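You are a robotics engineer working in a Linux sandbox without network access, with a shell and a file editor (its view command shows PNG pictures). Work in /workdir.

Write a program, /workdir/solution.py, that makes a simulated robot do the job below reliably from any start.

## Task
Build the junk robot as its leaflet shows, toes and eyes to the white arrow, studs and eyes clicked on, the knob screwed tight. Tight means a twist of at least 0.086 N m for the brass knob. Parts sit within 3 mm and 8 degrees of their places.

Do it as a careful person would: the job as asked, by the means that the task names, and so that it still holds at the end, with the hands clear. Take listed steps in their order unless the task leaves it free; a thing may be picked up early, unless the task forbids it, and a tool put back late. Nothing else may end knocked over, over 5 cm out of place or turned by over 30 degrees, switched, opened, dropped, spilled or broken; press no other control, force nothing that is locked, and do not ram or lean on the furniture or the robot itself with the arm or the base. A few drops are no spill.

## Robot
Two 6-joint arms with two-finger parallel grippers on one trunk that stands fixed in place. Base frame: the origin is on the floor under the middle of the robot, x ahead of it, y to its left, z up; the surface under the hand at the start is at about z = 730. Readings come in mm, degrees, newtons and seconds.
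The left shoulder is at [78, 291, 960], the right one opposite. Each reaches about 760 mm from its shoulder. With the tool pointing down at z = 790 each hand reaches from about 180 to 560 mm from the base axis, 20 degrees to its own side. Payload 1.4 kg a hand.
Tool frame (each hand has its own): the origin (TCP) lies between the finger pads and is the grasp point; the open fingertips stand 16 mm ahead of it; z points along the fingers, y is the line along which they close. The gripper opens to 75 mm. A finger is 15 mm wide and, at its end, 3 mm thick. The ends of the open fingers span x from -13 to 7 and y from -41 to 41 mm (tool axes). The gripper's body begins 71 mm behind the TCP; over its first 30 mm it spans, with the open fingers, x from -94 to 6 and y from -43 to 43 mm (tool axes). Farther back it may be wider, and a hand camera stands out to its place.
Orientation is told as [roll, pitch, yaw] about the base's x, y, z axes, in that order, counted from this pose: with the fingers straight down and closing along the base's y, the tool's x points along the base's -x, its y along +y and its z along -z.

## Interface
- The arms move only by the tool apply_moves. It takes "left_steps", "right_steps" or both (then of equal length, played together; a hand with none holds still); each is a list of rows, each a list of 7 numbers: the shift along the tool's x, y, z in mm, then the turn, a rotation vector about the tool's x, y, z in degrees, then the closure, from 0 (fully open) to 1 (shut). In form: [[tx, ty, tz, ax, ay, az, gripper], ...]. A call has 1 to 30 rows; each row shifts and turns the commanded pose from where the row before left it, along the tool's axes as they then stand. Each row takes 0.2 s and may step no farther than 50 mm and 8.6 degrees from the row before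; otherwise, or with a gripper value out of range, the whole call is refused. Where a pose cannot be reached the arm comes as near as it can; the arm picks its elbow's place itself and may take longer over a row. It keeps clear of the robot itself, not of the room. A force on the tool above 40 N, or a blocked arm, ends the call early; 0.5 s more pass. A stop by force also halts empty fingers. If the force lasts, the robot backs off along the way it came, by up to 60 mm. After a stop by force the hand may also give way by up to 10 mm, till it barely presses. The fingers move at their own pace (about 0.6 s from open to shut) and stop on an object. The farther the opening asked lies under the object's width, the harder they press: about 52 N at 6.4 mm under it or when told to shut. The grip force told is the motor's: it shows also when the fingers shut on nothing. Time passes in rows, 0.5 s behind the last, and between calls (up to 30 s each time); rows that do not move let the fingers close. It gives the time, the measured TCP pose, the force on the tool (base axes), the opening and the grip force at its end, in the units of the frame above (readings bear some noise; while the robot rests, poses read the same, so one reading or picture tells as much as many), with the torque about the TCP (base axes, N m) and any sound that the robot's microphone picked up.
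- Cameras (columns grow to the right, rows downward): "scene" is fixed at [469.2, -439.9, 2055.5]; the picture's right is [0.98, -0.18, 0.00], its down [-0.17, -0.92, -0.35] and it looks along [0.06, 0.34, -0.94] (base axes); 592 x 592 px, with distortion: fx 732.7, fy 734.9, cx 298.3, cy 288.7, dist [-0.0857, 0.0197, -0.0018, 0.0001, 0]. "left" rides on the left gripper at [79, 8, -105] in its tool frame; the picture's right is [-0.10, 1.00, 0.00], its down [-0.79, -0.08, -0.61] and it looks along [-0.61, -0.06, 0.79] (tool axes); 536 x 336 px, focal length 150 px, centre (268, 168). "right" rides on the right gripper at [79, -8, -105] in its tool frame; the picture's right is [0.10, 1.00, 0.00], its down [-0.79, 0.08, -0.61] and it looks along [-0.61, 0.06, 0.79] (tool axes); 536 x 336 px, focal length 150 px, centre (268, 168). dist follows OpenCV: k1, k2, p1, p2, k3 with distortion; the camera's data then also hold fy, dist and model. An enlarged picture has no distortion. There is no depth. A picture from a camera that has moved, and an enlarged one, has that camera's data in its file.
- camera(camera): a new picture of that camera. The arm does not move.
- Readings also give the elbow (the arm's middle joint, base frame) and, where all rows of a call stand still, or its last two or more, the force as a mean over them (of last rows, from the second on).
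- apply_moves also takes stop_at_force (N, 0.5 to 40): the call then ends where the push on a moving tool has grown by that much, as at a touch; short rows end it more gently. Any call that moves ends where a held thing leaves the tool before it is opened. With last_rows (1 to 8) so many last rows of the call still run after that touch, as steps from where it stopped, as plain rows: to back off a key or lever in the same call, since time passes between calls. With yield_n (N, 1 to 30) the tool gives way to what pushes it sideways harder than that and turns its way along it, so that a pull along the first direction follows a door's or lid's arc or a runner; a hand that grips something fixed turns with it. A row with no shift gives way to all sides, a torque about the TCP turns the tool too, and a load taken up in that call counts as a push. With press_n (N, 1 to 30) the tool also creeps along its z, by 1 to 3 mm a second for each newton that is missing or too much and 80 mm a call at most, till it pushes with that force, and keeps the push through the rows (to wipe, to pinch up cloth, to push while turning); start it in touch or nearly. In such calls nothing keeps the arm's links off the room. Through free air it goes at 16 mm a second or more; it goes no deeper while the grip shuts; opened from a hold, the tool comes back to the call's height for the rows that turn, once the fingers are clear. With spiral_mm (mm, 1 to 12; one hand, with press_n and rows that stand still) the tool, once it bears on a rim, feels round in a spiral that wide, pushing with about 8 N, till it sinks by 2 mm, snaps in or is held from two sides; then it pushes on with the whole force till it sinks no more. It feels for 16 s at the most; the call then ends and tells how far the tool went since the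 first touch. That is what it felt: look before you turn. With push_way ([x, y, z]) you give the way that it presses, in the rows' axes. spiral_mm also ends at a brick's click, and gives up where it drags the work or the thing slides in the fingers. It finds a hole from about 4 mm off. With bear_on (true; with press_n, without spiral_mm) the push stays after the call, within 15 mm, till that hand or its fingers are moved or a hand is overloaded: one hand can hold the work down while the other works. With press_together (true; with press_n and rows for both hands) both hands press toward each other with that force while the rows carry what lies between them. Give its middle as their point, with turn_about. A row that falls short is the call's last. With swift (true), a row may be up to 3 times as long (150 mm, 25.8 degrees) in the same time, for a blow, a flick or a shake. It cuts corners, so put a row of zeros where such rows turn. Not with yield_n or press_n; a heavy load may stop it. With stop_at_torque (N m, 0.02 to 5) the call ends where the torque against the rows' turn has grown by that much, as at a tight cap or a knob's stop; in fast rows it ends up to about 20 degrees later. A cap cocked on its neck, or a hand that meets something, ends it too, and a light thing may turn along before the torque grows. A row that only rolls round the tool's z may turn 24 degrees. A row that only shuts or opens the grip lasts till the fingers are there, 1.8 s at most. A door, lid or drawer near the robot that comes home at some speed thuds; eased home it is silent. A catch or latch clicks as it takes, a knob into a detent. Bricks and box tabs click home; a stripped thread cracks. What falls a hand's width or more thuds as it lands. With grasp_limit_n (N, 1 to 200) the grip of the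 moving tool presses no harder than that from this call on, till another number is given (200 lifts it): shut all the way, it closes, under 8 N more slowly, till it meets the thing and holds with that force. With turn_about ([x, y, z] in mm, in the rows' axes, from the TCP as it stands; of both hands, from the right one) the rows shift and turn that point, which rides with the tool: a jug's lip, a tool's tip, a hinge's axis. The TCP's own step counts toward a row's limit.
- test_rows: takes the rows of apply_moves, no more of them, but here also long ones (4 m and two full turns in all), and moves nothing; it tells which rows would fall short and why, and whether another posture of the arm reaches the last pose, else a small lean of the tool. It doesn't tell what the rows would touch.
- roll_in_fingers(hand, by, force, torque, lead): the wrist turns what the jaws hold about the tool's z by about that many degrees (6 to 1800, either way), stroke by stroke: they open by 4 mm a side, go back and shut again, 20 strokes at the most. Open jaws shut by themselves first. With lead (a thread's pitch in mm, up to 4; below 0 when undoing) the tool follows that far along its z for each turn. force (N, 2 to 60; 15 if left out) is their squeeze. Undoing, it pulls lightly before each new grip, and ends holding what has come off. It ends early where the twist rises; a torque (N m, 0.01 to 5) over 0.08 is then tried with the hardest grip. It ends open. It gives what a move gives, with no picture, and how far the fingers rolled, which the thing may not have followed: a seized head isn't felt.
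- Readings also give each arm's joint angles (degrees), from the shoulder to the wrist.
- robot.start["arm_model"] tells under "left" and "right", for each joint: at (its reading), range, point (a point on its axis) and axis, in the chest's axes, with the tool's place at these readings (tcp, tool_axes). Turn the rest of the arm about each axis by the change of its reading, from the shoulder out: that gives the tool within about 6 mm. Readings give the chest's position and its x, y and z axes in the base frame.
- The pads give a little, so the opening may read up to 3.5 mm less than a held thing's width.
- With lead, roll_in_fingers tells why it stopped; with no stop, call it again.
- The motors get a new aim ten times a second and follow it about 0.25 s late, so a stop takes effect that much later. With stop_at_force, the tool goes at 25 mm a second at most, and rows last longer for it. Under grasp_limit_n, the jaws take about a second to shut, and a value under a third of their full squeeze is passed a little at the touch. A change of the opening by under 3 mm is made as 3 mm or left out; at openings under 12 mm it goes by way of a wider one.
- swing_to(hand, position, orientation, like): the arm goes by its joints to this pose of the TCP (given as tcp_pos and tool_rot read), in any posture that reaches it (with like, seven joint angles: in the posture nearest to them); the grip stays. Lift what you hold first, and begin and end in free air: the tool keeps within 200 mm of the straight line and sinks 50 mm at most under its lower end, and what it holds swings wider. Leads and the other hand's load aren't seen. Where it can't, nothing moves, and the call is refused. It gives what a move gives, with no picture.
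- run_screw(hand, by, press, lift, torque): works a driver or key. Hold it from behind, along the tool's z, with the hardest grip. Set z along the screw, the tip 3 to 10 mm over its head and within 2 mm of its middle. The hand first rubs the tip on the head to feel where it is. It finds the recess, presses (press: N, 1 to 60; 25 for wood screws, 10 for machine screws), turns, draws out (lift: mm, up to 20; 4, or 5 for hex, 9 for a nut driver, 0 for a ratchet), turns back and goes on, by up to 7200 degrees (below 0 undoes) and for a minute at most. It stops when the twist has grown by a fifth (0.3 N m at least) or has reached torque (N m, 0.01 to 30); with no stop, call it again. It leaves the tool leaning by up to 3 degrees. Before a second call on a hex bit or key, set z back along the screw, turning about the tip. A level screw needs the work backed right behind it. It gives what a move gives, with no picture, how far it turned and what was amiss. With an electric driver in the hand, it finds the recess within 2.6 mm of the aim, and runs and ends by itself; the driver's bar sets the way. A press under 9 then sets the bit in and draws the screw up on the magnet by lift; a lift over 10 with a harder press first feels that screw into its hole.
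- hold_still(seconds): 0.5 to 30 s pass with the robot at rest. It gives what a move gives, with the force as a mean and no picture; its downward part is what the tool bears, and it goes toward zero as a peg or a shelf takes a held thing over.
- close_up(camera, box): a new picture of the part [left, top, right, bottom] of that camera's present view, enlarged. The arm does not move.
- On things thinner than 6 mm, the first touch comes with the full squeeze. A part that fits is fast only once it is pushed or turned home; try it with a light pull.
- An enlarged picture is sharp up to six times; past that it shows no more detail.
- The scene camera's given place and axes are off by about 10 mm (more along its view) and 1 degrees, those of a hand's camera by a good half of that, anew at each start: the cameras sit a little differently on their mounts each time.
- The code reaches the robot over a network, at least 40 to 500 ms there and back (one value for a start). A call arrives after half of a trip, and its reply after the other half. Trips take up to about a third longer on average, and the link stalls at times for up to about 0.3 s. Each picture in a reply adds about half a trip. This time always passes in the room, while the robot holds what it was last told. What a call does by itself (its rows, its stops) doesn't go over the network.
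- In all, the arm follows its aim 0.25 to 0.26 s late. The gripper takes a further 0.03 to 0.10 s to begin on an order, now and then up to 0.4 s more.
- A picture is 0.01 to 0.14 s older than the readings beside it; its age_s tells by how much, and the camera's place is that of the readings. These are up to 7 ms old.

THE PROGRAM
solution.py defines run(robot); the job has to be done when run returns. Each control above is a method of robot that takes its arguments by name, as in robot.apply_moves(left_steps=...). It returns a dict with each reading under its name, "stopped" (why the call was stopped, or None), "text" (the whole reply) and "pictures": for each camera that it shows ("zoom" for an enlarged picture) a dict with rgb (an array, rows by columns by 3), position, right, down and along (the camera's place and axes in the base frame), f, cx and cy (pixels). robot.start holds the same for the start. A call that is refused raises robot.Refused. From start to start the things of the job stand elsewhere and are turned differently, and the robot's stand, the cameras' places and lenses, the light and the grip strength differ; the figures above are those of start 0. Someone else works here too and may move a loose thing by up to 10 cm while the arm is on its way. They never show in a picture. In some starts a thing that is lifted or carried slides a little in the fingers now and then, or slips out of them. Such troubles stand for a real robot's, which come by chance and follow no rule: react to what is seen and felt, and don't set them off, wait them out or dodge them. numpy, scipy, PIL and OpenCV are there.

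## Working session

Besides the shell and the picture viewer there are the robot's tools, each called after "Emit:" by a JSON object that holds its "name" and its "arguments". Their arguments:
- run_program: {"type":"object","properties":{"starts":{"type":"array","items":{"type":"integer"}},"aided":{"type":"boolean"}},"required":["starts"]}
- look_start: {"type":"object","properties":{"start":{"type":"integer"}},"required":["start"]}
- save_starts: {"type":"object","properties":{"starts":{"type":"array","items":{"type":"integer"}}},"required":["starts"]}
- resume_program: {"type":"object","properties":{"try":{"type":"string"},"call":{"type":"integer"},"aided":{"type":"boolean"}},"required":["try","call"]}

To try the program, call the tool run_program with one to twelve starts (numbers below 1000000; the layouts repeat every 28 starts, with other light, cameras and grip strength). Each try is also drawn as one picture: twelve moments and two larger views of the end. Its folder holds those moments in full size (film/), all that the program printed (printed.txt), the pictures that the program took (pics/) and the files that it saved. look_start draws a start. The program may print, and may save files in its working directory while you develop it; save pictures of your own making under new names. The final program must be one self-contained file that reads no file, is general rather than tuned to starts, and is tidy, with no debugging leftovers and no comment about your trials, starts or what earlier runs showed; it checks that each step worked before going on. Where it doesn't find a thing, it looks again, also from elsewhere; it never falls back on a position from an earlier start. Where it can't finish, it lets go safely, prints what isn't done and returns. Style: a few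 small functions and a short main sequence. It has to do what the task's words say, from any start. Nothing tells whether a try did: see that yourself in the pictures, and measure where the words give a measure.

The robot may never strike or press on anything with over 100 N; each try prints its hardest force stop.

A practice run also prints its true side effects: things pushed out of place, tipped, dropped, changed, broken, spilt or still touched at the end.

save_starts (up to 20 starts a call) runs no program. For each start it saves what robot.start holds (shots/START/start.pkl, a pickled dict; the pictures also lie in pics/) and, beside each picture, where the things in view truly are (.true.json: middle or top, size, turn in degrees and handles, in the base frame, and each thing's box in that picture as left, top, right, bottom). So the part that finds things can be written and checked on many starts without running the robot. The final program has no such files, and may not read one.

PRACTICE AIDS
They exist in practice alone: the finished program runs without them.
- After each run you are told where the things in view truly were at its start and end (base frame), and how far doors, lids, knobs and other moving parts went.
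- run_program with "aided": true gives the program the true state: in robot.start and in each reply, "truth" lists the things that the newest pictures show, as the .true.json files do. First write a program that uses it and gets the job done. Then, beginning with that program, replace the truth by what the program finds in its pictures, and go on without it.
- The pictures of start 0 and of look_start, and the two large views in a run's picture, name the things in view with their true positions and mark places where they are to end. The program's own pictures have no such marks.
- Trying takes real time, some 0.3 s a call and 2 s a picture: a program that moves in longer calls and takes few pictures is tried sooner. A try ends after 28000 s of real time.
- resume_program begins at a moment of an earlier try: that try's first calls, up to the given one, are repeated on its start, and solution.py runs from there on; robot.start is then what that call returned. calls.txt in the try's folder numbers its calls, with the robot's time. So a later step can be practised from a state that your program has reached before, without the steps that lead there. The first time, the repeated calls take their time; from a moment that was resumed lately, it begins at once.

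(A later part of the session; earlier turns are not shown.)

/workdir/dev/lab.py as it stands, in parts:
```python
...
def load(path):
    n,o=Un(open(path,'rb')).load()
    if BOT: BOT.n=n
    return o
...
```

```bash
cd /workdir/dev; cat src/9c_seat.py src/9d_job.py lab.py; cat ../solution.py
```

```text
# ---------------------------------------------------------------- putting parts on

def look_at_work(cell, arm, seat):
    """Measure, with both hands' cameras, where the held part's hole is from the tip of the peg."""
    def attempt(slip):
        if slip:
            part.T = slipped(arm, *slip)
            fit(views, [part], {part: slipping(arm, 1.3)}, cell.screens(), (24, 10, 5))
        scores = fit(views, bodies, free, cell.screens(), (10, 5, 3, 3))
        return 0.7 * scores[0] + 0.3 * scores[1] - 0.03 * bool(slip)

    part, watcher = arm.held, cell.other(arm)
    views = [a.camera.view(part.T[:3, 3], 55 if part.shape is TIN else 34) for a in (arm, watcher)]
    bodies = [part, seat.host] + cell.built(seat.host)
    if fit(views[:1], [part], {part: slipping(arm, 0.4)}, cell.screens(), (12, 5, 3))[0] < 0.3:
        check_hold(cell, arm)
    swivel = {cell.head: flat(0.01, 8)} if seat.host is cell.head else {}
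    fit(views, bodies, {arm.camera: spread(0.8, 0.25)} | swivel, cell.screens(), (35, 12, 6) if swivel else (20, 6))
    free = {part: spread(0.5, 0.4 if part.shape is TIN else 1), arm.camera: spread(0.5, 0.1),
            watcher.camera: spread(0.8, 0.1), cell.head if swivel else cell.stand: flat(0.01, 0.7)}
    score = keep_best(list(free), attempt, SLIPS, 0.52)
    arm.believe_camera()
    log("  work", score, seat.from_tip(part), np.cross(seat.at()[:3, 2], part.T[:3, 2]) / DEG, arm.force)
    snap("work", cell, views, bodies)
    return seat.from_tip(part)


def squared(part, seat, out):
    """The pose on the seat's axis that is nearest to how the part is turned now."""
    T = seat.at(out)
    return T @ pose(rot(Z * heading((inv(T) @ part.T)[:, 0]))) if part.shape.swing else T


def bring(cell, grip, seat):
    """Carry the held part to just off the tip of its peg. Returns how far out it is to be let go."""
    arm, part = grip.arm, grip.arm.held
    cost, turn, release = mountings(cell, grip, part, seat)
    log("  mounting", cost, release)
    if turn is None:
        raise Trouble(f"the {part.shape.name} cannot be seated as it is held")
    postures = [arm.solve(seat.at(out) @ turn @ grip.local) for out in (seat.peg + 12, release)]
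    if turn[2, 2] < 0:
        part.T = part.shape.flipped(part.T, Y)
    tip = seat.at(seat.peg)[:3, 3]
    travel(cell, cell.other(arm), watching(cell, arm, postures, tip))
    travel(cell, arm, postures[0])
    move(cell, cell.other(arm), watching(cell, arm, postures, tip))
    check_hold(cell, arm)
    for a in cell.arms:
        locate_hand(cell, a, tip)
    return release


def line_up(cell, arm, seat):
    """Trim the wrist until a stroke of one joint takes the held part onto the peg. Returns that stroke for a mm."""
    part = arm.held
    holes = [-19 * X, 19 * X] if part.shape is TIN else [0 * X]
    for n in range(7):
        at, before, axis = look_at_work(cell, arm, seat), arm.q, seat.at()[:3, 2]
        stroke, way = arm.stroke(arm.q, arm.hold[:3, 3], -axis)
        if n < 3 and (norm(at[:2]) > 9 or at[2] > 20 or angle(axis, part.T[:3, 2]) > 2.5 * DEG):
            arm.go(shift(-13 * way) @ squared(part, seat, seat.peg) @ inv(arm.hold), 8)
            continue
        goal = arm.solve(squared(part, seat, seat.peg - 0.5) @ inv(arm.hold)) - stroke * max(at[2], 6)
        arm.trim(arm.tool(goal), apply(arm.hold, holes), way, 0.35 + 0.2 * (n > 0), 4)
        if arm.q is before:
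            break
    return stroke


def on_peg(seat, at):
    return at[2] < (-2 if seat.kind is KNOB else -3.5) and norm(at[:2]) < 3.5 - at[2] / 15


def thread(cell, arm, seat):
    """Start the held part onto its peg."""
    for _ in range(4):
        stroke, at = line_up(cell, arm, seat), seat.from_tip(arm.held)
        for extra in (0, 0.5, 2):
            arm.glide([arm.q + stroke * (at[2] + min(seat.peg - 1.5, 8) + extra)], 4, False)
            before, at = at, look_at_work(cell, arm, seat)
            if on_peg(seat, at):
                return
            if norm(at[:2]) > 1.3 + abs(at[2]) / 5 or at[2] > before[2] - 1:
                break
        arm.glide([arm.q - stroke * (14 - at[2])], 6, False)
    raise Trouble(f"the {seat.kind.name} does not go onto its peg")


def slide(cell, arm, seat, release):
    """Move the held part along its peg until it is about so far out."""
    wanted = release + {EYEBALL: 2.8, KNOB: 8}.get(seat.kind, 1 if seat.level else 5)
    for most, beyond in ((20, 3), (99, 4), (15, 7), (15, 10)):
        at = seat.from_tip(arm.held)
        out = seat.peg + at[2]
        if out > wanted and on_peg(seat, at):
            if seat.kind is EYEBALL:
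                arm.glide([arm.q + arm.stroke(arm.q, arm.hold[:3, 3], -seat.at()[:3, 2])[0] * (out - 1.5)], 4, False)
            else:
                arm.go(squared(arm.held, seat, max(wanted - beyond, out - most)) @ inv(arm.hold), 6, free=False)
            look_at_work(cell, arm, seat)
    if seat.kind in (SHOE, HEAD):
        arm.trim(seat.at() @ inv(arm.hold), apply(arm.hold, [20 * X, -20 * X]), Z, 0.8, 100)


def drive_home(cell, arm, seat, release):
    """Work the held part down its peg as its kind needs it."""
    with suppress(Trouble):
        if seat.kind is not STUD:
            return slide(cell, arm, seat, release)
        for force in (24, 34):
            if not arm.clicks:
                arm.push(-Z * force, arm.hold[:3, 3])


def leave(cell, arm, seat):
    """Let go of the held part on its peg."""
    seat.part, seat.fast = arm.held, seat.kind in (STUD, EYEBALL) and arm.clicks > 0
    out = np.clip(seat.peg + seat.from_tip(arm.held)[2], 0, seat.peg if seat.level or seat.kind is KNOB else 1.5)
    let_go(cell, arm, seat.host)
    withdraw(cell, arm)
    seat.part.T = squared(seat.part, seat, out) if seat.kind.plain else seat.at(out)


def press(cell, seat):
    """Click a stud home under the fingertips."""
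    def cost(arm, T):
        poses = shift(Z * 22) @ T, T
        return arm.strain(np.array(poses)).mean() + (1 + T[2, 2]) + max(4 * np.exp(-tip_room(cell, arm, P, stud) / 3) for P in poses)

    stud = seat.part
    trials = [(arm, fingertip_on(arm, apply(stud.T, 12 * Z), RANDOM.uniform(0, 60))) for arm in cell.arms * 150]
    arm, T = min(trials, key=lambda t: cost(*t))
    if cost(arm, T) > 4:
        raise Trouble("no hand can press the stud")
    T, arm.clicks = hover(cell, arm, stud, T), 0
    arm.go(shift(-2 * Z) @ T, 5, free=False)
    for force in (24, 31, 36):
        if not arm.clicks:
            arm.push(-Z * force, Z * 16)
    seat.fast, seat.pressed = arm.clicks > 0, True
    log("  pressed", arm.clicks, apply(inv(stud.T), apply(arm.T, Z * 16)))
    snap("press", cell, [arm.camera.view(stud.centre, 40)], [stud])
    arm.go(shift(Z * 22) @ T, 8)


def pinch(cell, seat):
    """Click an eye home by squeezing it and the head between the fingers."""
    head, middle = cell.head, apply(seat.local, -12 * Z)
    grips = [Grip(arm, tool_on(middle, bearing, lean), 49) for arm in cell.arms for bearing in (90, 270) for lean in range(-90, 91, 5)]
    costs = [grip.arm.strain(shift(Z * 25) @ head.T @ grip.local) for grip in grips]
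    costs = [cost + (crowding(cell, grip, head.T, head) if cost < np.inf else 0) for cost, grip in zip(costs, grips)]
    if min(costs) == np.inf:
        raise Trouble("no hand can pinch the eye")
    grip = grips[np.argmin(costs)]
    reach_for(cell, grip, head)
    grip.arm.clicks = 0
    grip.arm.grip(0, grasp_limit_n=FIRM)
    log("  pinch", grip.arm.side, min(costs), grip.arm.gap)
    seat.fast, seat.pressed = grip.arm.clicks > 0, abs(grip.arm.gap - 45.3) < 0.9
    grip.arm.grip(66)
    withdraw(cell, grip.arm)


def twirl(grip, knob, turn, squeeze, pace, limit):
    """Give the knob one stroke. Returns whether the twist reached the limit."""
    arm, reached = grip.arm, False
    arm.trim(knob.T @ grip.local, [Z * 12], Z, 2, 2.5)
    arm.grip(0, grasp_limit_n=squeeze)
    try:
        arm.circle(knob.T[:3, 3], turn, pace, -1.3 * turn, stop_at_torque=limit)
    except Trouble as trouble:
        log("  stop", squeeze, trouble)
        reached = "torque" in str(trouble)
    arm.grip(grip.width + 16)
    done = heading((inv(knob.T) @ arm.T @ inv(grip.local))[:, 0])
    log("  stroke", squeeze, done / DEG)
    arm.glide([arm.solve(knob.T @ pose(rot(Z * t)) @ grip.local) for t in np.linspace(done, 0, 6)[1:]], 38)
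    return reached


def screw(cell, seat):
    """Run the knob down in a light grip until it sinks no more, then tighten it in short firm strokes."""
    knob, outs, stops = seat.part, [np.inf] * 3, 0
    grip, turn = turning_grip(cell, knob, -130 * DEG)
    reach_for(cell, grip, knob)
    while len(outs) < 6 or outs[-1] < outs[-3] + turn / 20:
        reached = twirl(grip, knob, turn, 8, 32, 0.1)
        measure(cell, grip.arm, knob, 1.0)
        outs.append(seat.peg + seat.from_tip(knob)[2])
        log("  out", outs[-1])
        if reached and outs[-1] < 2:
            break
    for squeeze in (16, 20, 24, 28, 28, 28):
        if stops < 2 and outs[-1] < 3:
            stops += twirl(grip, knob, max(turn, -45 * DEG), squeeze, 10, TIGHT)
            measure(cell, grip.arm, knob, 1.0)
    seat.fast = stops == 2
    withdraw(cell, grip.arm)


def put_on(cell, grip, seat):
    """Take the held part onto its peg and leave it there."""
    arm, release = grip.arm, bring(cell, grip, seat)
    thread(cell, arm, seat)
    drive_home(cell, arm, seat, release)
    at = seat.from_tip(arm.held)
    if seat.kind is not STUD and not arm.clicks and not on_peg(seat, at * [0.6, 0.6, 2]):
        arm.go(shift(seat.at()[:3, 2] * (14 - at[2])) @ arm.T, 6, free=False)
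        raise Trouble(f"the {seat.kind.name} has come off its peg")
    leave(cell, arm, seat)


def misfit(cell, seat):
    """Look at the part on a seat: how far out along the peg it is, and by how much it is turned."""
    def attempt(start):
        body.T = seat.at(start[0]) @ pose(rot(Z * start[1] * DEG))
        free = {body: spread_in(body.T, [0.3, 0.3, 1.5], [1, 1, 6])} | {view.camera: spread(0.2, 0.03) for view in views}
        return fit(views, [body] + built, free, reaches=(18, 6, 3))[0] * np.sqrt(colour_match(views, body, built))

    part, body, built = seat.part, Body(seat.kind, None), cell.built(seat.part)
    spins = [0] if seat.kind.plain or seat.kind is TIN else [0, -15, 15, -35, 35]
    for outs in [[0]] + [np.arange(0, seat.peg + 2, 4)] * 2:
        middle, views = apply(seat.at(np.mean(outs)), part.shape.centre), []
        for _ in range(2):
            views.append(look_at(cell, middle, part.shape.radius + 18 + max(outs) / 2, part, views))
        for view in views:
            keep_best([view.camera], lambda doubt: fit([view], built, {view.camera: doubt * spread(0.6, 0.15)}, [part],
                                                       (10 * doubt, 6, 3)).sum() - doubt / 50, (1, 3))
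        starts = [(out, spin) for out in outs for spin in spins]
        score = keep_best([body] + [view.camera for view in views], attempt, starts, 0.55)
        off = inv(seat.at()) @ body.T
        log("  seat", score, off[:3, 3], rotvec(off[:3, :3]) / DEG)
        snap("seat", cell, views, [body] + built)
        if score > 0.33:
            part.T = seat.at(off[2, 3] * (seat.level or off[2, 3] > HOME)) @ pose(rot(Z * heading(off[:, 0]) * (part is not cell.tin)))
            return off[2, 3], 0 if part.shape.plain else heading(off[:, 0])
    search_for(cell, seat)
    raise Trouble(f"the {seat.kind.name} does not show on its peg")


def search_for(cell, seat):
    """Free a seat if its part is found to lie elsewhere."""
    part, local, known = seat.part, seat.part.local, len(cell.loose(seat.kind))
    part.carrier = part.local = None
    try:
        look_round(cell, [seat.kind])
    finally:
        if part.T is not None and len(cell.loose(seat.kind)) > known:
            seat.part, seat.pressed = None, False
        else:
            part.carrier, part.local = seat.host, local


def adjust(cell, seat):
    """Take hold of a part on its peg again and move it home."""
    grips = free_grips(cell, seat.part, 6)
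    if not grips:
        raise Trouble(f"the {seat.kind.name} cannot be reached on its peg")
    grip = min(grips, key=lambda g: g[0])[1]
    pick(cell, grip, seat.part)
    drive_home(cell, grip.arm, seat, 0)
    leave(cell, grip.arm, seat)


def fetch(cell, seat):
    """Get a part for a seat into a hand, so held that it can be put on."""
    for _ in range(8):
        if cell.changed:
            look_round(cell, [seat.kind])
        part, grip, place = next_move(cell, seat)
        if grip is None:
            bring_near(cell, part)
            continue
        lift(cell, grip, part)
        if place is None:
            return grip
        lay_down(cell, grip.arm, place)
    raise Trouble(f"no way to take the {seat.kind.name}")


def prepare(cell, seat):
    """Arrange the work for a seat. The stand is turned for the eyes early, as the head covers the lid that turns it."""
    if seat.kind is TIN:
        gather(cell)
    elif seat.kind in (STUD, COG, LIMB):
        turn_stand(cell, best_turn(cell, seat))
    elif seat.kind is COLLAR:
        turn_stand(cell, best_turn(cell, Seat(EYEBALL, cell.tin, (0, -18, 105), 7, FRONT)))


def mount(cell, seat):
    """Bring a part onto a seat and see to it that it is home."""
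    finish = {STUD: press, EYEBALL: pinch, KNOB: screw}.get(seat.kind, adjust)
    if cell.changed:
        look_round(cell, [seat.kind])
    if not seat.part:
        prepare(cell, seat)
        put_on(cell, fetch(cell, seat), seat)
        if finish is not adjust and not seat.fast:
            finish(cell, seat)
    for _ in range(4):
        if seat.fast:
            seat.part.T = squared(seat.part, seat, 0)
            return
        out, turn = misfit(cell, seat)
        if out < HOME and abs(turn) < 4.5 * DEG if finish is adjust else seat.pressed and out < 0.7:
            return
        finish(cell, seat)
        if seat.kind is HEAD:
            cell.seats[-1].fast = False
    raise Trouble(f"the {seat.kind.name} is not home")


def set_down(cell, arm):
    """Lay the held part on the board: as it should lie or, failing that, as it is held."""
    holds = [(0, Grip(arm, inv(arm.hold), arm.gap))]
    for rests in (None, [DOWN @ arm.hold[:3, :3]]):
        grip, place = way_aside(cell, arm.held, holds, rests)
        if grip:
            return lay_down(cell, arm, place)
    raise Trouble(f"no free place for the {arm.held.shape.name}")


def free_hands(cell):
    """Let go safely of whatever the hands still hold."""
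    for arm in cell.arms:
        if arm.opening == 0:
            arm.grip(0)
            if arm.held and arm.gap < 2:
                arm.held.carrier = arm.held.local = arm.held = None
            if arm.held is cell.stand:
                let_go(cell, arm)
            elif arm.held:
                set_down(cell, arm)
            else:
                arm.grip(arm.gap + 14)


def leaflet(cell):
    """The seats, in the leaflet's order."""
    stand, tin, head = cell.stand, cell.tin, cell.head
    return [*[Seat(kind, stand, (x, 0, z), 98.2 - z) for kind, z in ((SHOE, 16), (REEL, 28), (CHINA, 60)) for x in (-19, 19)],
            Seat(TIN, stand, (0, 0, 74), 24.2),
            *[Seat(STUD, tin, (x, 0, 70), 7) for x in (-29, 29)],
            Seat(COG, tin, (0, -22, 42), 15, FRONT),
            *[Seat(LIMB, tin, (37 * s, 0, 49), 20, rot(Z * s * np.pi / 2) @ FRONT) for s in (-1, 1)],
            Seat(COLLAR, tin, (0, 0, 70), 94.4), Seat(HEAD, tin, (0, 0, 82), 82.4),
            *[Seat(EYEBALL, head, (x, -18, 23), 7, FRONT) for x in (12.5, -12.5)],
            *[Seat(kind, tin, (0, 0, z), 164.4 - z) for kind, z in ((DOME, 118), (BLUE, 140), (KNOB, 154))]]


def get_ready(cell):
    """Find the board, learn how the cameras and the arms are off, and find the parts."""
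    find_board(cell)
    for arm in cell.arms:
        arm.resync()
        measure_mount(arm)
    persist(cell, park)
    align_scene(cell)
    for arm in cell.arms:
        persist(cell, calibrate, arm)
    persist(cell, look_round, [part.shape for part in cell.parts])


def persist(cell, step, *arguments):
    """Try a step until it has worked, shunning the postures in which it failed."""
    for arm in cell.arms:
        arm.mishaps = []
    for _ in range(np.clip(cell.patience, 2, 8)):
        try:
            free_hands(cell)
            return step(cell, *arguments)
        except Trouble as trouble:
            print(f"Trying again: {trouble}")
            cell.changed, cell.patience = True, cell.patience - 1
            for arm in cell.arms:
                arm.mishaps.append(arm.q)
    raise Trouble("too many mishaps")


def agenda(seats):
    """The seats in order; those whose parts may have shifted meanwhile come up again."""
    head, knob = next(seat for seat in seats if seat.kind is HEAD), seats[-1]
    return seats[:-3] + [head] + seats[-3:] + [head, knob] + [seat for seat in seats if seat.kind in (COG, LIMB)]


def run(robot):
    cell = Cell(robot)
    steps = agenda(cell.seats)
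    try:
        get_ready(cell)
        while steps:
            persist(cell, mount, steps[0])
            steps.pop(0)
        print("The junk robot is built.")
    except Trouble as trouble:
        print(f"Giving up ({trouble}). Not done:", ", ".join(seat.kind.name for seat in cell.seats if seat in steps))
    with suppress(Trouble):
        persist(cell, park)


"""dev harness: call counting, checkpoints, overlays"""
from dv import *
import traceback,io
cv2.setNumThreads(1)
SHAPES={id(v):k for k,v in vars(main).items() if isinstance(v,Shape)}
class Bot:
    cap=limit=1e9
    def __init__(s,robot): s._r=robot;s.n=0;s.start=robot.start;s.Refused=robot.Refused;s.clock=0;s.last=None
    def __getattr__(s,name):
        def f(**k):
            if s.n>s.limit or time.time()-T0>s.cap: raise Stop()
            s.n+=1
            try: r=getattr(s._r,name)(**k)
            except s.Refused: _log('REFUSED',name);raise
            s.clock=r.get('clock',s.clock);s.last=r
            for l in r['text'].split('\n'):
                if any(w in l.lower() for w in('sound','heard','click','thud','crack','short','meet')): _log('SOUND',l[:200])
            return r
        return f
BOT=None;OUT=None
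class Pk(pickle.Pickler):
    def persistent_id(s,o): return 'bot' if isinstance(o,Bot) else SHAPES.get(id(o)) if isinstance(o,Shape) else None
class Un(pickle.Unpickler):
    def persistent_load(s,k): return BOT if k=='bot' else getattr(main,k)
def ckpt(*o):
    Pk(open(f'ck{BOT.n}.pkl','wb')).dump((BOT.n,o));_log(f'== ckpt clock {BOT.clock:.0f} cpu {time.process_time():.0f} real {time.time()-T0:.0f}')
def load(path):
    n,o=Un(open(path,'rb')).load()
    if BOT: BOT.n=n
    return o
def begin(robot):
    global BOT,T0;BOT=Bot(robot);T0=time.time();os.makedirs('ov',exist_ok=True);os.makedirs('st',exist_ok=True);return BOT
def _snap(tag,cell,views,bodies):
    Image.fromarray(np.hstack([label(draw(v,bodies,cell.screens())[:336],f'{BOT.n} {tag}') for v in views])).save(f'ov/{BOT.n:04}_{tag}.jpg',quality=88)
def _log(*a): print(f'#{BOT.n if BOT else 0}',*[np.round(x,2) if isinstance(x,(float,np.floating,np.ndarray)) else x for x in a],flush=True,file=OUT)
main.snap=snap=_snap;main.log=log=_log
def pack(v): return dict(rgb=v.rgb,f=v.f,cx=v.middle[0]+.5,cy=v.middle[1]+.5,T=v.camera.T.copy(),cam=v.camera.name,gain=v.camera.gain.copy())

_play,_glide=Arm.play,Arm.glide
def _rec(x): pickle.dump(x,open('moves.pkl','ab'))
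def play(s,commands,**o):
    q,t=s.q,s.told;r=_play(s,commands,**o)
    _rec(dict(n=BOT.n,side=s.side,q0=q,told=t,cmd=np.array(commands),q1=s.q,f=s.force,m=r[s.side+'_moment'],held=s.held and s.held.shape.name,o=o,by=sys._getframe(1).f_code.co_name,goal=getattr(s,'_goal',None),lead=s.lead.copy(),stopped=r['stopped']));s._goal=None
    return r
def glide(s,way,*a,**o):
    s._goal=(way[-1],a,o);return _glide(s,way,*a,**o)
Arm.play,Arm.glide=play,glide
def resume(robot,path):
    global CELL;begin(robot);cell,seats=load('/workdir/runs/'+path);CELL=cell
    return cell,seats

_zoom=Camera.zoom;CELL=None
_init=Cell.__init__
def init(s,r):
    global CELL;_init(s,r);CELL=s
Cell.__init__=init
class Pk2(Pk):
    def persistent_id(s,o): return 'Z' if isinstance(o,np.ndarray) and o.size>50000 else Pk.persistent_id(s,o)
def zoom(s,*a):
    v=_zoom(s,*a)
    if CELL and os.path.isdir('st'):
        Pk2(open(f'st/{BOT.n}.pkl','wb')).dump((CELL,s.name,v.f,v.middle,cv2.imencode('.png',v.rgb)[1].tobytes()))
    return v
Camera.zoom=zoom
def state(run,*ns,frozen=False):
    """cell as it was at the last of these pictures, and the views"""
    o=[Un(open(f'/workdir/runs/{run}/st/{n}.pkl','rb')).load() for n in ns];cell=o[-1][0]
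    cam=lambda c,name:next(x for x in [c.scene]+[a.camera for a in c.arms] if x.name==name)
    return cell,[View(dict(rgb=cv2.imdecode(np.frombuffer(png,np.uint8),1),f=f,cx=m[0]+.5,cy=m[1]+.5),cam(c if frozen else cell,name)) for c,name,f,m,png in o]


class Stop(BaseException): pass
def whole(robot,path=None,which=None,cap=115):
    """the whole job with checkpoints; the long log goes to log.txt"""
    global OUT;import resource
    OUT=open('log.txt','w');notes=[];Bot.cap=cap*60
    def say(*a): _log('!!',*a);notes.append(f'#{BOT.n} '+' '.join(map(str,a)).replace('Trying again: ','').replace('the ','')[:48])
    main.print=say;done=0
    try:
        if path: cell,seats=resume(robot,path)
        else: cell=Cell(begin(robot));seats=cell.seats;get_ready(cell);ckpt(cell,seats)
        for s in agenda(seats) if which is None else [seats[i] for i in which]:
            _log('==== seat',seats.index(s),s.kind.name);Bot.limit=BOT.n+500
            try: persist(cell,mount,s);done+=1
            except (Trouble,Stop):
                say('GAVE UP',s.kind.name);Bot.limit=1e9;cell.changed=True
                if s.kind not in (STUD,COG,LIMB,EYEBALL) or seats[-1].part or time.time()-T0>Bot.cap: break
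            ckpt(cell,seats)
        persist(cell,park)
    except Stop: notes.append('TIME CAP')
    except Exception: traceback.print_exc(file=OUT);OUT.flush();notes.append(traceback.format_exc(limit=-1)[-300:])
    print('; '.join(notes)[-500:]);print(f'done {done} cpu {time.process_time():.0f} real {time.time()-T0:.0f} MB {resource.getrusage(0).ru_maxrss//1024}')
def moves(run):
    f=open(f'/workdir/runs/{run}/moves.pkl','rb');o={}
    try:
        while 1: m=pickle.load(f);o[m['n']]=m
    except EOFError: return o
import sys,os; sys.path.insert(0,'/workdir/dev')
import lab,main
_d=main.drive_home
def drive_home(cell,arm,seat,release):
    if not(seat is cell.seats[8] and os.getcwd()[-1] in '02468'): _d(cell,arm,seat,release)
main.drive_home=drive_home
def run(robot): lab.whole(robot)
```

```bash
cd /workdir/dev; cat lg.sh mv.py cl.py mont.py bigmiss.py dv.py ed.py build.sh; ls ../runs/030_start16/pics | head -60; cat ../runs/030_start16/log.txt | head -30
```

```text
#!/bin/bash
# lg.sh RUN a b : log lines between calls a and b
awk -v a=$2 -v b=$3 '/^#/{n=substr($1,2)+0} n>=a && n<=b' /workdir/runs/$1/log.txt | sed -E 's/ +/ /g; s/\[ /[/g; s/ \]/]/g' | cut -c1-${4:-170}
from lab import *
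np.set_printoptions(precision=2,suppress=True,linewidth=200)
def moves(run):
    f=open(f'/workdir/runs/{run}/moves.pkl','rb');o=[]
    while 1:
        try:o.append(pickle.load(f))
        except EOFError: return o
if __name__=='__main__':
  a,b=map(int,sys.argv[2:4])
  for m in moves(sys.argv[1]):
    if a<=m['n']<=b:
        if m['by']=='glide': print(m['n'],m['side'][0],'G',len(m['cmd']),'want',(m['goal'][0]-m['q0'])/DEG,'miss',(m['q1']-m['goal'][0])/DEG,'lag',(m['cmd'][-2]-m['q1'])/DEG,m['f'])
        elif m['by']=='nudge' and len(sys.argv)>4: print(m['n'],m['side'][0],'N  want',(m['cmd'][1]-m['q0']-m['lead'].mean(0))/DEG,'got',(m['q1']-m['q0'])/DEG,'pulse',(m['cmd'][0]-m['q0'])/DEG,m['f'])
from lab import *
NAMES=['fingerL','fingerR','hand','stalk','lens','wrist','fore']
def name(b): return getattr(b.shape,'name',None) or SHAPES[id(b.shape)]
def report(run,n,side=None):
    cell,_=state(run,n)
    for arm in cell.arms:
        if side and arm.side[0]!=side or not side and not arm.held: continue
        o=[(round(float(clearance([b],[x],25)),1),k,name(x)) for k,b in zip(NAMES,arm.bodies(laden=False)) for x in cell.fixed+cell.resting()+cell.other(arm).bodies()]
        print(run,n,arm.side,arm.held and arm.held.shape.name,'q',arm.q/DEG,'lean %.0f'%(angle(arm.T[:3,2],-Z)/DEG),sorted(x for x in o if x[0]<12)[:4],'rodtip in tool',apply(inv(arm.T)@cell.tin.T,[0,0,164]))
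    return cell
if __name__=='__main__':
    for n in sys.argv[2:]: report(sys.argv[1],int(n))
import sys
from PIL import Image
def mont(files,out,cols=3,scale=1.0):
    ims=[Image.open(f).convert('RGB') if isinstance(f,str) else Image.fromarray(f) for f in files]
    if scale!=1: ims=[i.resize((int(i.width*scale),int(i.height*scale)),Image.LANCZOS) for i in ims]
    w=max(i.width for i in ims);h=max(i.height for i in ims)
    rows=(len(ims)+cols-1)//cols
    M=Image.new('RGB',(w*cols,h*rows))
    for k,i in enumerate(ims): M.paste(i,((k%cols)*w,(k//cols)*h))
    M.save(out)
if __name__=='__main__':
    mont(sys.argv[4:],sys.argv[1],int(sys.argv[2]),float(sys.argv[3]))
from lab import *
for run in sorted(glob.glob(f'/workdir/runs/{sys.argv[1]}_start*')):
    run=run.split('/')[-1];o=[]
    for n,m in moves(run).items():
        if m['goal'] is not None:
            g,a,k=m['goal'];free=k.get('free',a[1] if len(a)>1 else True);miss=abs(g-m['q1']).max()/DEG
            if miss>(3 if free else 5): o.append(f"{n}{m['side'][0]}{'' if free else 'c'}:{miss:.0f}")
    print(run,' '.join(o[:20]))
"""dev helpers"""
import os
for v in ('OMP_NUM_THREADS','OPENBLAS_NUM_THREADS'): os.environ[v]='1'
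import pickle,json,time,sys,glob
import main
from main import *
from mont import mont
from PIL import Image
np.set_printoptions(precision=2,suppress=True,linewidth=190)
def camT(p): return pose(Rotation.from_matrix(np.array([p['right'],p['down'],p['along']]).T).as_matrix(),p['position'])
def Cam(T):
    c=Body(None,T);c.gain=np.ones(3,np.float32);return c
def draw(v,bodies,occ=(),z=1,crop=None,gamma=.75,fitto=None):
    U=[outline(v,b,[*bodies,*occ],600)[1] for b in bodies];A=np.vstack(U)
    im=(255*(v.rgb/255.)**gamma).astype(np.uint8);o=np.zeros(2);size=v.size*z
    if crop:
        B=U[0] if len(U[0]) else v.pixels(apply(bodies[0].T,bodies[0].shape.corners))
        if fitto: z=crop/np.ptp(B,axis=0).max()/fitto
        o=((B.max(0)+B.min(0))/2+.5)*z-crop/2;size=(crop,crop)
    im=cv2.warpAffine(im,np.array([[z,0,(z-1)/2-o[0]],[0,z,(z-1)/2-o[1]]]),tuple(map(int,size)),flags=cv2.INTER_CUBIC)
    for p in np.rint((A+.5)*z-.5-o).astype(int):
        if 0<=p[0]<im.shape[1] and 0<=p[1]<im.shape[0]: im[p[1],p[0]]=(0,255,0)
    return im
def label(im,t): cv2.putText(im,str(t),(2,11),0,.38,(0,0,0),3);cv2.putText(im,str(t),(2,11),0,.38,(255,255,0));return im
def bundle(make,par,obs,free,reaches=(10,6,4,3,3,3),step=1.,sig=None,crease=.5):
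    """make(**par)->pieces; obs: list of (view,[bodies],[others]); bodies with .param use the shape. free: {body:sigma6}"""
    names=list(par);p0=np.array([par[n] for n in names],float);p=p0.copy();F=list(free);T0=[b.T for b in F];idx={b:len(p)+6*k for k,b in enumerate(F)}
    x=np.zeros(len(p)+6*len(F));prior=np.diag(1/np.r_[[(sig or {}).get(n,2.) for n in names],np.concatenate([free[b] for b in F])]**2)
    for R in reaches:
        pcs=make(**dict(zip(names,p)));sh=Shape(*pcs,step=step,crease=crease)
        dV=[[ (q[1]-o[1])/.01 for q,o in zip(make(**dict(zip(names,p+.01*e))),pcs)] for e in np.eye(len(p))]
        segs=[np.unique(np.sort(np.vstack([pc.hull.simplices[:,[a,b]] for a,b in((0,1),(1,2),(0,2))]),1),axis=0) for pc in sh.pieces]
        for v,B,O in obs:
            for b in B:
                if getattr(b,'param',0): b.shape=sh
        blocks=[]
        for v,B,O in obs:
            for b in B:
                P,u,n,k=outline(v,b,[*B,*O],400)
                if len(P)<4: continue
                c=apply(inv(v.camera.T),P);g=np.c_[n,-(n*c[:,:2]).sum(1)/c[:,2]]*v.f/c[:,2:]@v.camera.T[:3,:3].T
                Jp=np.zeros((len(P),len(p)));cols=list(range(len(p)));Js=[Jp]
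                if getattr(b,'param',0):
                    L=apply(inv(b.T),P);gl=g@b.T[:3,:3]
                    for kk in set(k):
                        m=k==kk;V=sh.pieces[kk].corners;a,bb=V[segs[kk][:,0]],V[segs[kk][:,1]];d=bb-a
                        t=(((L[m][:,None]-a)*d).sum(2)/(d*d).sum(1)).clip(0,1);e=norm(L[m][:,None]-a-t[...,None]*d).argmin(1);t=t[np.arange(len(e)),e][:,None]
                        for j in range(len(p)): Jp[m,j]=((dV[j][kk][segs[kk][e,0]]*(1-t)+dV[j][kk][segs[kk][e,1]]*t)*gl[m]).sum(1)
                for o,s in ((getattr(b,'root',b),1),(v.camera,-1)):
                    if o in idx: Js.append(s*np.c_[g,np.cross(P-o.T[:3,3],g)]);cols+=range(idx[o],idx[o]+6)
                blocks.append((np.hstack(Js),np.array(cols),*edges_near(v,u,n,b.shape.colours[k],R)[:3]))
        d=0*x
        for bl in np.geomspace(max(R/2.5,1),max(R/6,.7),5):
            H=prior.copy();r=-prior@x;sc=[]
            for J,cols,i,off,st in blocks:
                w=st**2*np.exp(-.5*((off-(J@d[cols])[i])/bl)**2);W=np.bincount(i,w,len(J));t=np.bincount(i,w*off,len(J))/(W+1e-12);W=W/(W+.15)
                A=J.T*W/(2*bl)**2;H[np.ix_(cols,cols)]+=A@J;r[cols]+=A@t;sc.append(W.mean())
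            d=np.linalg.solve(H,r)
        x+=d;p=p0+x[:len(p)]
        for b,T in zip(F,T0): b.T=twisted(T,x[idx[b]:idx[b]+6])
    sd=np.sqrt(np.diag(np.linalg.inv(H)))
    print(' '.join(f'{n}={v:.2f}({s:.2f})' for n,v,s in zip(names,p,sd)),'score %.2f'%np.mean(sc))
    return dict(zip(names,p)),sc

COLOURS.update(hole=COLOURS['any'],black=COLOURS['dark'],thread=COLOURS['red'],spring=COLOURS['any'],board=COLOURS['any'])
FLAT=flat(1,1.15);LOOSE=spread(1,.23)
import glob,re
def rep(old,new,count=1):
    hits=[f for f in sorted(glob.glob('/workdir/dev/src/*.py')) if old in open(f).read()]
    assert len(hits)==1,(old,hits)
    s=open(hits[0]).read();assert count==0 or s.count(old)==count,(old,s.count(old));open(hits[0],'w').write(s.replace(old,new))
def func(name,new,cls=False):
    """replace a top-level def/class (or a method) by new text"""
    ind='    ' if cls else ''
    pat=re.compile(r'^'+ind+r'(def|class) '+name+r'\b.*?(?=^(?:'+(r'    \S|' if cls else '')+r'\S)|\Z)',re.S|re.M)
    hits=[f for f in sorted(glob.glob('/workdir/dev/src/*.py')) if pat.search(open(f).read())]
    assert len(hits)==1,(name,hits)
    s=open(hits[0]).read();assert len(pat.findall(s))==1,name
    open(hits[0],'w').write(pat.sub(lambda m:(new.strip('\n')+('\n\n' if cls else '\n\n\n')) if new else '',s))
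#!/bin/bash
cd /workdir/dev; python3 - <<'P'
import glob
open('main.py','w').write('\n\n\n'.join(open(f).read().strip('\n') for f in sorted(glob.glob('src/*.py')))+'\n')
P
python3 lint.py main.py | grep -v " in top"
000_left.json
000_left.png
000_right.json
000_right.png
000_scene.json
000_scene.png
003_zoom.json
003_zoom.png
005_zoom.json
005_zoom.png
009_zoom.json
009_zoom.png
011_zoom.json
011_zoom.png
017_zoom.json
017_zoom.png
018_zoom.json
018_zoom.png
019_zoom.json
019_zoom.png
020_zoom.json
020_zoom.png
021_zoom.json
021_zoom.png
#18 board [0.39]
#18 !! Trying again: the left camera does not find the board
#18 !! Trying again: the left camera does not find the board
#18 !! Trying again: the left camera does not find the board
#18 !! Trying again: the left camera does not find the board
#18 !! Trying again: the left camera does not find the board
#18 !! Trying again: the left camera does not find the board
#18 !! Trying again: the left camera does not find the board
#18 !! Trying again: the left camera does not find the board
Traceback (most recent call last):
  File "/workdir/dev/lab.py", line 81, in whole
    else: cell=Cell(begin(robot));seats=cell.seats;get_ready(cell);ckpt(cell,seats)
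                                                   ~~~~~~~~~^^^^^^
  File "/workdir/dev/main.py", line 2347, in get_ready
    persist(cell, calibrate, arm)
    ~~~~~~~^^^^^^^^^^^^^^^^^^^^^^
  File "/workdir/dev/main.py", line 2364, in persist
    raise Trouble("too many mishaps")
main.Trouble: too many mishaps
```

View /workdir/runs/030_start16/pics/000_scene.png

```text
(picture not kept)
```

Emit:
{"name": "save_starts", "arguments": {"starts": [14,15,16,17,18,19,20,21,22,23,28,29,30,31,32,33,34,35,36,37]}}

```text
shots/14: start.pkl, pics/000_scene.true.json, pics/000_right.true.json, pics/000_left.true.json
shots/15: start.pkl, pics/000_scene.true.json, pics/000_right.true.json, pics/000_left.true.json
shots/16: start.pkl, pics/000_scene.true.json, pics/000_right.true.json, pics/000_left.true.json
shots/17: start.pkl, pics/000_scene.true.json, pics/000_right.true.json, pics/000_left.true.json
shots/18: start.pkl, pics/000_scene.true.json, pics/000_right.true.json, pics/000_left.true.json
shots/19: start.pkl, pics/000_scene.true.json, pics/000_right.true.json, pics/000_left.true.json
shots/20: start.pkl, pics/000_scene.true.json, pics/000_right.true.json, pics/000_left.true.json
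shots/21: start.pkl, pics/000_scene.true.json, pics/000_right.true.json, pics/000_left.true.json
shots/22: start.pkl, pics/000_scene.true.json, pics/000_right.true.json, pics/000_left.true.json
shots/23: start.pkl, pics/000_scene.true.json, pics/000_right.true.json, pics/000_left.true.json
shots/28: start.pkl, pics/000_scene.true.json, pics/000_right.true.json, pics/000_left.true.json
shots/29: start.pkl, pics/000_scene.true.json, pics/000_right.true.json, pics/000_left.true.json
shots/30: start.pkl, pics/000_scene.true.json, pics/000_right.true.json, pics/000_left.true.json
shots/31: start.pkl, pics/000_scene.true.json, pics/000_right.true.json, pics/000_left.true.json
shots/32: start.pkl, pics/000_scene.true.json, pics/000_right.true.json, pics/000_left.true.json
shots/33: start.pkl, pics/000_scene.true.json, pics/000_right.true.json, pics/000_left.true.json
shots/34: start.pkl, pics/000_scene.true.json, pics/000_right.true.json, pics/000_left.true.json
shots/35: start.pkl, pics/000_scene.true.json, pics/000_right.true.json, pics/000_left.true.json
shots/36: start.pkl, pics/000_scene.true.json, pics/000_right.true.json, pics/000_left.true.json
shots/37: start.pkl, pics/000_scene.true.json, pics/000_right.true.json, pics/000_left.true.json
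```

Emit:
{"name": "save_starts", "arguments": {"starts": [38,39,40,41,42,43,44,45,46,47,48,49,50,51,56,57,58,59,72,100]}}

```text
shots/38: start.pkl, pics/000_scene.true.json, pics/000_right.true.json, pics/000_left.true.json
shots/39: start.pkl, pics/000_scene.true.json, pics/000_right.true.json, pics/000_left.true.json
shots/40: start.pkl, pics/000_scene.true.json, pics/000_right.true.json, pics/000_left.true.json
shots/41: start.pkl, pics/000_scene.true.json, pics/000_right.true.json, pics/000_left.true.json
shots/42: start.pkl, pics/000_scene.true.json, pics/000_right.true.json, pics/000_left.true.json
shots/43: start.pkl, pics/000_scene.true.json, pics/000_right.true.json, pics/000_left.true.json
shots/44: start.pkl, pics/000_scene.true.json, pics/000_right.true.json, pics/000_left.true.json
shots/45: start.pkl, pics/000_scene.true.json, pics/000_right.true.json, pics/000_left.true.json
shots/46: start.pkl, pics/000_scene.true.json, pics/000_right.true.json, pics/000_left.true.json
shots/47: start.pkl, pics/000_scene.true.json, pics/000_right.true.json, pics/000_left.true.json
shots/48: start.pkl, pics/000_scene.true.json, pics/000_right.true.json, pics/000_left.true.json
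shots/49: start.pkl, pics/000_scene.true.json, pics/000_right.true.json, pics/000_left.true.json
shots/50: start.pkl, pics/000_scene.true.json, pics/000_right.true.json, pics/000_left.true.json
shots/51: start.pkl, pics/000_scene.true.json, pics/000_right.true.json, pics/000_left.true.json
shots/56: start.pkl, pics/000_scene.true.json, pics/000_right.true.json, pics/000_left.true.json
shots/57: start.pkl, pics/000_scene.true.json, pics/000_right.true.json, pics/000_left.true.json
shots/58: start.pkl, pics/000_scene.true.json, pics/000_right.true.json, pics/000_left.true.json
shots/59: start.pkl, pics/000_scene.true.json, pics/000_right.true.json, pics/000_left.true.json
shots/72: start.pkl, pics/000_scene.true.json, pics/000_right.true.json, pics/000_left.true.json
shots/100: start.pkl, pics/000_scene.true.json, pics/000_right.true.json, pics/000_left.true.json
```

```bash
cd /workdir/dev; cat smoke.py | head -70; python3 - <<'P'
import json
t=json.load(open('/workdir/shots/16/pics/000_scene.true.json'))
print(type(t)); 
for x in (t if isinstance(t,list) else t.get('things',t)): print(str(x)[:200])
P
```

```text
"""kinematic fake robot that shows the believed world: catches python errors"""
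from t_plan import *
import lab
RGB={n:tuple(float(x) for x in np.clip(np.exp(np.array([c[0],0,c[1]])-(c[0]+c[1])/3+np.clip((c[3]+c[4])/2,-1.5,1))*140-12,0,255)) for n,c in COLOURS.items()}
class Sim:
    Refused=KeyError
    def __init__(s,k):
        s.cell=world(k);s.start=Fake(k).start;s.q={a.side:a.q for a in s.cell.arms};s.c=dict(s.q);s.gap=dict(left=75,right=75);s.last={}
    def reply(s,**k):
        r=dict(heard="snap"*int(min(s.gap.values())<3 or any(46<g<47 for g in s.gap.values())),stopped=None,text='',clock=0,**k)
        for a in s.cell.arms:
            T=frames(s.q[a.side])[-1];r.update({a.side+'_tcp_pos':T[:3,3]+a.shoulder,a.side+'_tool_rot':Rotation.from_matrix(T[:3,:3]@DOWN).as_euler('xyz',degrees=True),a.side+'_finger_gap':s.gap[a.side],a.side+'_contact_force':[0,0,0],a.side+'_moment':[0,0,0],a.side+'_grasp_force':0})
        return r
    def swing_to(s,hand,**k): s.c[hand]=s.q[hand];return s.reply()
    def hold_still(s,**k): return s.reply()
    def apply_moves(s,**k):
        for a in s.cell.arms:
            for r in k.get(a.side+'_steps',[]):
                r=np.array(r);assert norm(r[:3])<50 and norm(r[3:6])<8.6 and 0<=r[6]<=1,r
                c=s.c[a.side]=joints(frames(s.c[a.side])[-1]@pose(rot(r[3:6]*DEG),r[:3]));s.q[a.side]=np.clip(s.q[a.side],c-FRICTION,c+FRICTION);g=75*(1-r[6])
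                if g<s.gap[a.side] and not a.held:
                    P=np.vstack([apply(inv(a.tool(s.q[a.side]))@p.T,p.shape.skin[:,:3]) for p in s.cell.resting()]);P=P[(abs(P[:,1])<s.gap[a.side]/2)&(P[:,2]<16)&(P[:,2]>-20)&(abs(P[:,0])<7)]
                    g=max(g,np.ptp(P[:,1]) if len(P) else 0)
                if not a.held or g>s.gap[a.side]: s.gap[a.side]=g
        return s.reply()|({'stopped':'torque'} if k.get('stop_at_torque',0)>.11 else {})
    def close_up(s,camera,box):
        cam={'scene':s.cell.scene,'left':s.cell.arms[0].camera,'right':s.cell.arms[1].camera}[camera];z=cam.size[0]/(box[2]-box[0]);d=cam.data
        p=dict(rgb=np.full((*cam.size[::-1],3),(80,110,90),np.uint8),f=d['f']*z,cx=(d['cx']-box[0])*z,cy=(d['cy']-box[1])*z);v=View(p,cam)
        s.last.update({q:q.T for q in s.cell.parts if q.T is not None})
        paint(v,[s.cell.board],p['rgb'],RGB);paint(v,[b for b in s.cell.screens() if b is not s.cell.board]+[Body(q.shape,shift([-30,-20,0])@s.last[q]) for q in s.cell.parts if q.T is None],p['rgb'],RGB|{'any':(170,110,70)})
        return s.reply(pictures={'zoom':p})
_fit=main.fit
def fit(views,bodies,free,*a,**k):
    L=[b.local for b in free];r=_fit(views,bodies,free,*a,**k)
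    if sys._getframe(1).f_code.co_name in('proposals','examine'): return r
    for b,l in zip(free,L): b.local=l
    return np.maximum(r,.9)
main.fit=fit
_cm=main.colour_match
main.colour_match=lambda *a:_cm(*a) if sys._getframe(1).f_code.co_name in('credit','examine') else max(_cm(*a),.5)
def fake(k):
    s=Sim(k);os.makedirs('/workdir/tmp/smoke',exist_ok=True);os.chdir('/workdir/tmp/smoke');bot=begin(s);main.snap=lambda*a:0;lab._rec=lambda x:0;main.log=lab._log
    for o in [s.cell.scene,*s.cell.arms,*[a.camera for a in s.cell.arms]]: o.robot=bot
    for a in s.cell.arms: park(s.cell,a)
    return s.cell
if __name__=='__main__':
    cell=fake(int(sys.argv[1]));seats=cell.seats;a,b=map(int,sys.argv[2:4])
    for s in seats[:a]: s.part=p=cell.loose(s.kind)[0];p.T=s.at();p.attach(s.host)
    cell.parts[5].sure=False;look_round(cell,[SHOE])
    _s=main.screw
    def screw(c,s): s.part.T=s.at(1);_s(c,s)
    main.screw=screw
    for s in agenda(seats)[a:b]: mount(cell,s)
    import resource;print(resource.getrusage(0).ru_maxrss//1024)
    print('smoke ok')
<class 'dict'>
{'name': 'iron stand', 'centre': [421.0, 138.0, 791.0], 'size': [124.0, 124.0, 98.0], 'yaw': -45.0, 'tilt': 0, 'foot_top_z': [742.0, 840.0], 'box': [255, 200, 321, 269]}
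{'name': 'copper shoe', 'centre': [317.0, 94.0, 748.0], 'size': [25.0, 46.0, 12.0], 'yaw': -78.0, 'tilt': 0, 'foot_top_z': [742.0, 754.0], 'box': [245, 277, 267, 301]}
{'name': 'red cotton reel', 'centre': [214.0, 98.0, 758.0], 'size': [26.0, 26.0, 32.0], 'yaw': 45.0, 'tilt': 0, 'foot_top_z': [742.0, 774.0], 'box': [198, 315, 217, 331]}
{'name': 'china bead', 'centre': [298.0, 11.0, 749.0], 'size': [22.0, 22.0, 14.0], 'yaw': -5.0, 'tilt': 0, 'foot_top_z': [742.0, 756.0], 'box': [270, 326, 283, 339]}
{'name': 'copper shoe', 'centre': [495.0, -154.0, 745.0], 'size': [25.0, 46.0, 12.0], 'yaw': -124.0, 'tilt': 24, 'foot_top_z': [729.0, 761.0], 'box': [414, 329, 434, 344]}
{'name': 'red cotton reel', 'centre': [228.0, 233.0, 758.0], 'size': [26.0, 26.0, 32.0], 'yaw': -64.0, 'tilt': 0, 'foot_top_z': [742.0, 774.0], 'box': [160, 249, 178, 267]}
{'name': 'china bead', 'centre': [237.0, 177.0, 749.0], 'size': [22.0, 22.0, 14.0], 'yaw': 12.0, 'tilt': 0, 'foot_top_z': [742.0, 756.0], 'box': [185, 274, 198, 286]}
{'name': 'tea tin', 'centre': [346.0, 315.0, 824.0], 'size': [114.0, 60.0, 164.0], 'yaw': -45.0, 'tilt': 0, 'foot_top_z': [742.0, 906.0]}
{'name': 'spring arm', 'centre': [597.0, 63.0, 748.0], 'size': [18.0, 85.0, 12.0], 'yaw': -45.0, 'tilt': 0, 'foot_top_z': [742.0, 754.0], 'box': [381, 183, 396, 230]}
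{'name': 'spring arm', 'centre': [633.0, 27.0, 748.0], 'size': [18.0, 85.0, 12.0], 'yaw': -45.0, 'tilt': 0, 'foot_top_z': [742.0, 754.0], 'box': [408, 187, 422, 234]}
{'name': 'red cog', 'centre': [497.0, 56.0, 748.0], 'size': [31.0, 31.0, 12.0], 'yaw': 18.0, 'tilt': 0, 'foot_top_z': [742.0, 754.0], 'box': [338, 235, 357, 253]}
{'name': 'collar cog', 'centre': [448.0, 30.0, 748.0], 'size': [33.0, 33.0, 12.0], 'yaw': -46.0, 'tilt': 0, 'foot_top_z': [742.0, 754.0], 'box': [326, 262, 345, 281]}
{'name': 'spice tin', 'centre': [554.0, 113.0, 760.0], 'size': [50.0, 36.0, 43.0], 'yaw': -45.0, 'tilt': 90, 'foot_top_z': [742.0, 778.0], 'box': [337, 182, 369, 210]}
{'name': 'bell dome', 'centre': [264.0, 281.0, 753.0], 'size': [44.0, 44.0, 22.0], 'yaw': -45.0, 'tilt': 0, 'foot_top_z': [742.0, 764.0], 'box': [160, 215, 183, 240]}
{'name': 'blue bead', 'centre': [314.0, 232.0, 749.0], 'size': [19.0, 19.0, 14.0], 'yaw': 29.0, 'tilt': 0, 'foot_top_z': [742.0, 756.0]}
{'name': 'shoulder stud', 'centre': [344.0, 20.0, 748.0], 'size': [15.0, 15.0, 12.0], 'yaw': -18.0, 'tilt': 0, 'foot_top_z': [742.0, 754.0], 'box': [289, 308, 297, 317]}
```

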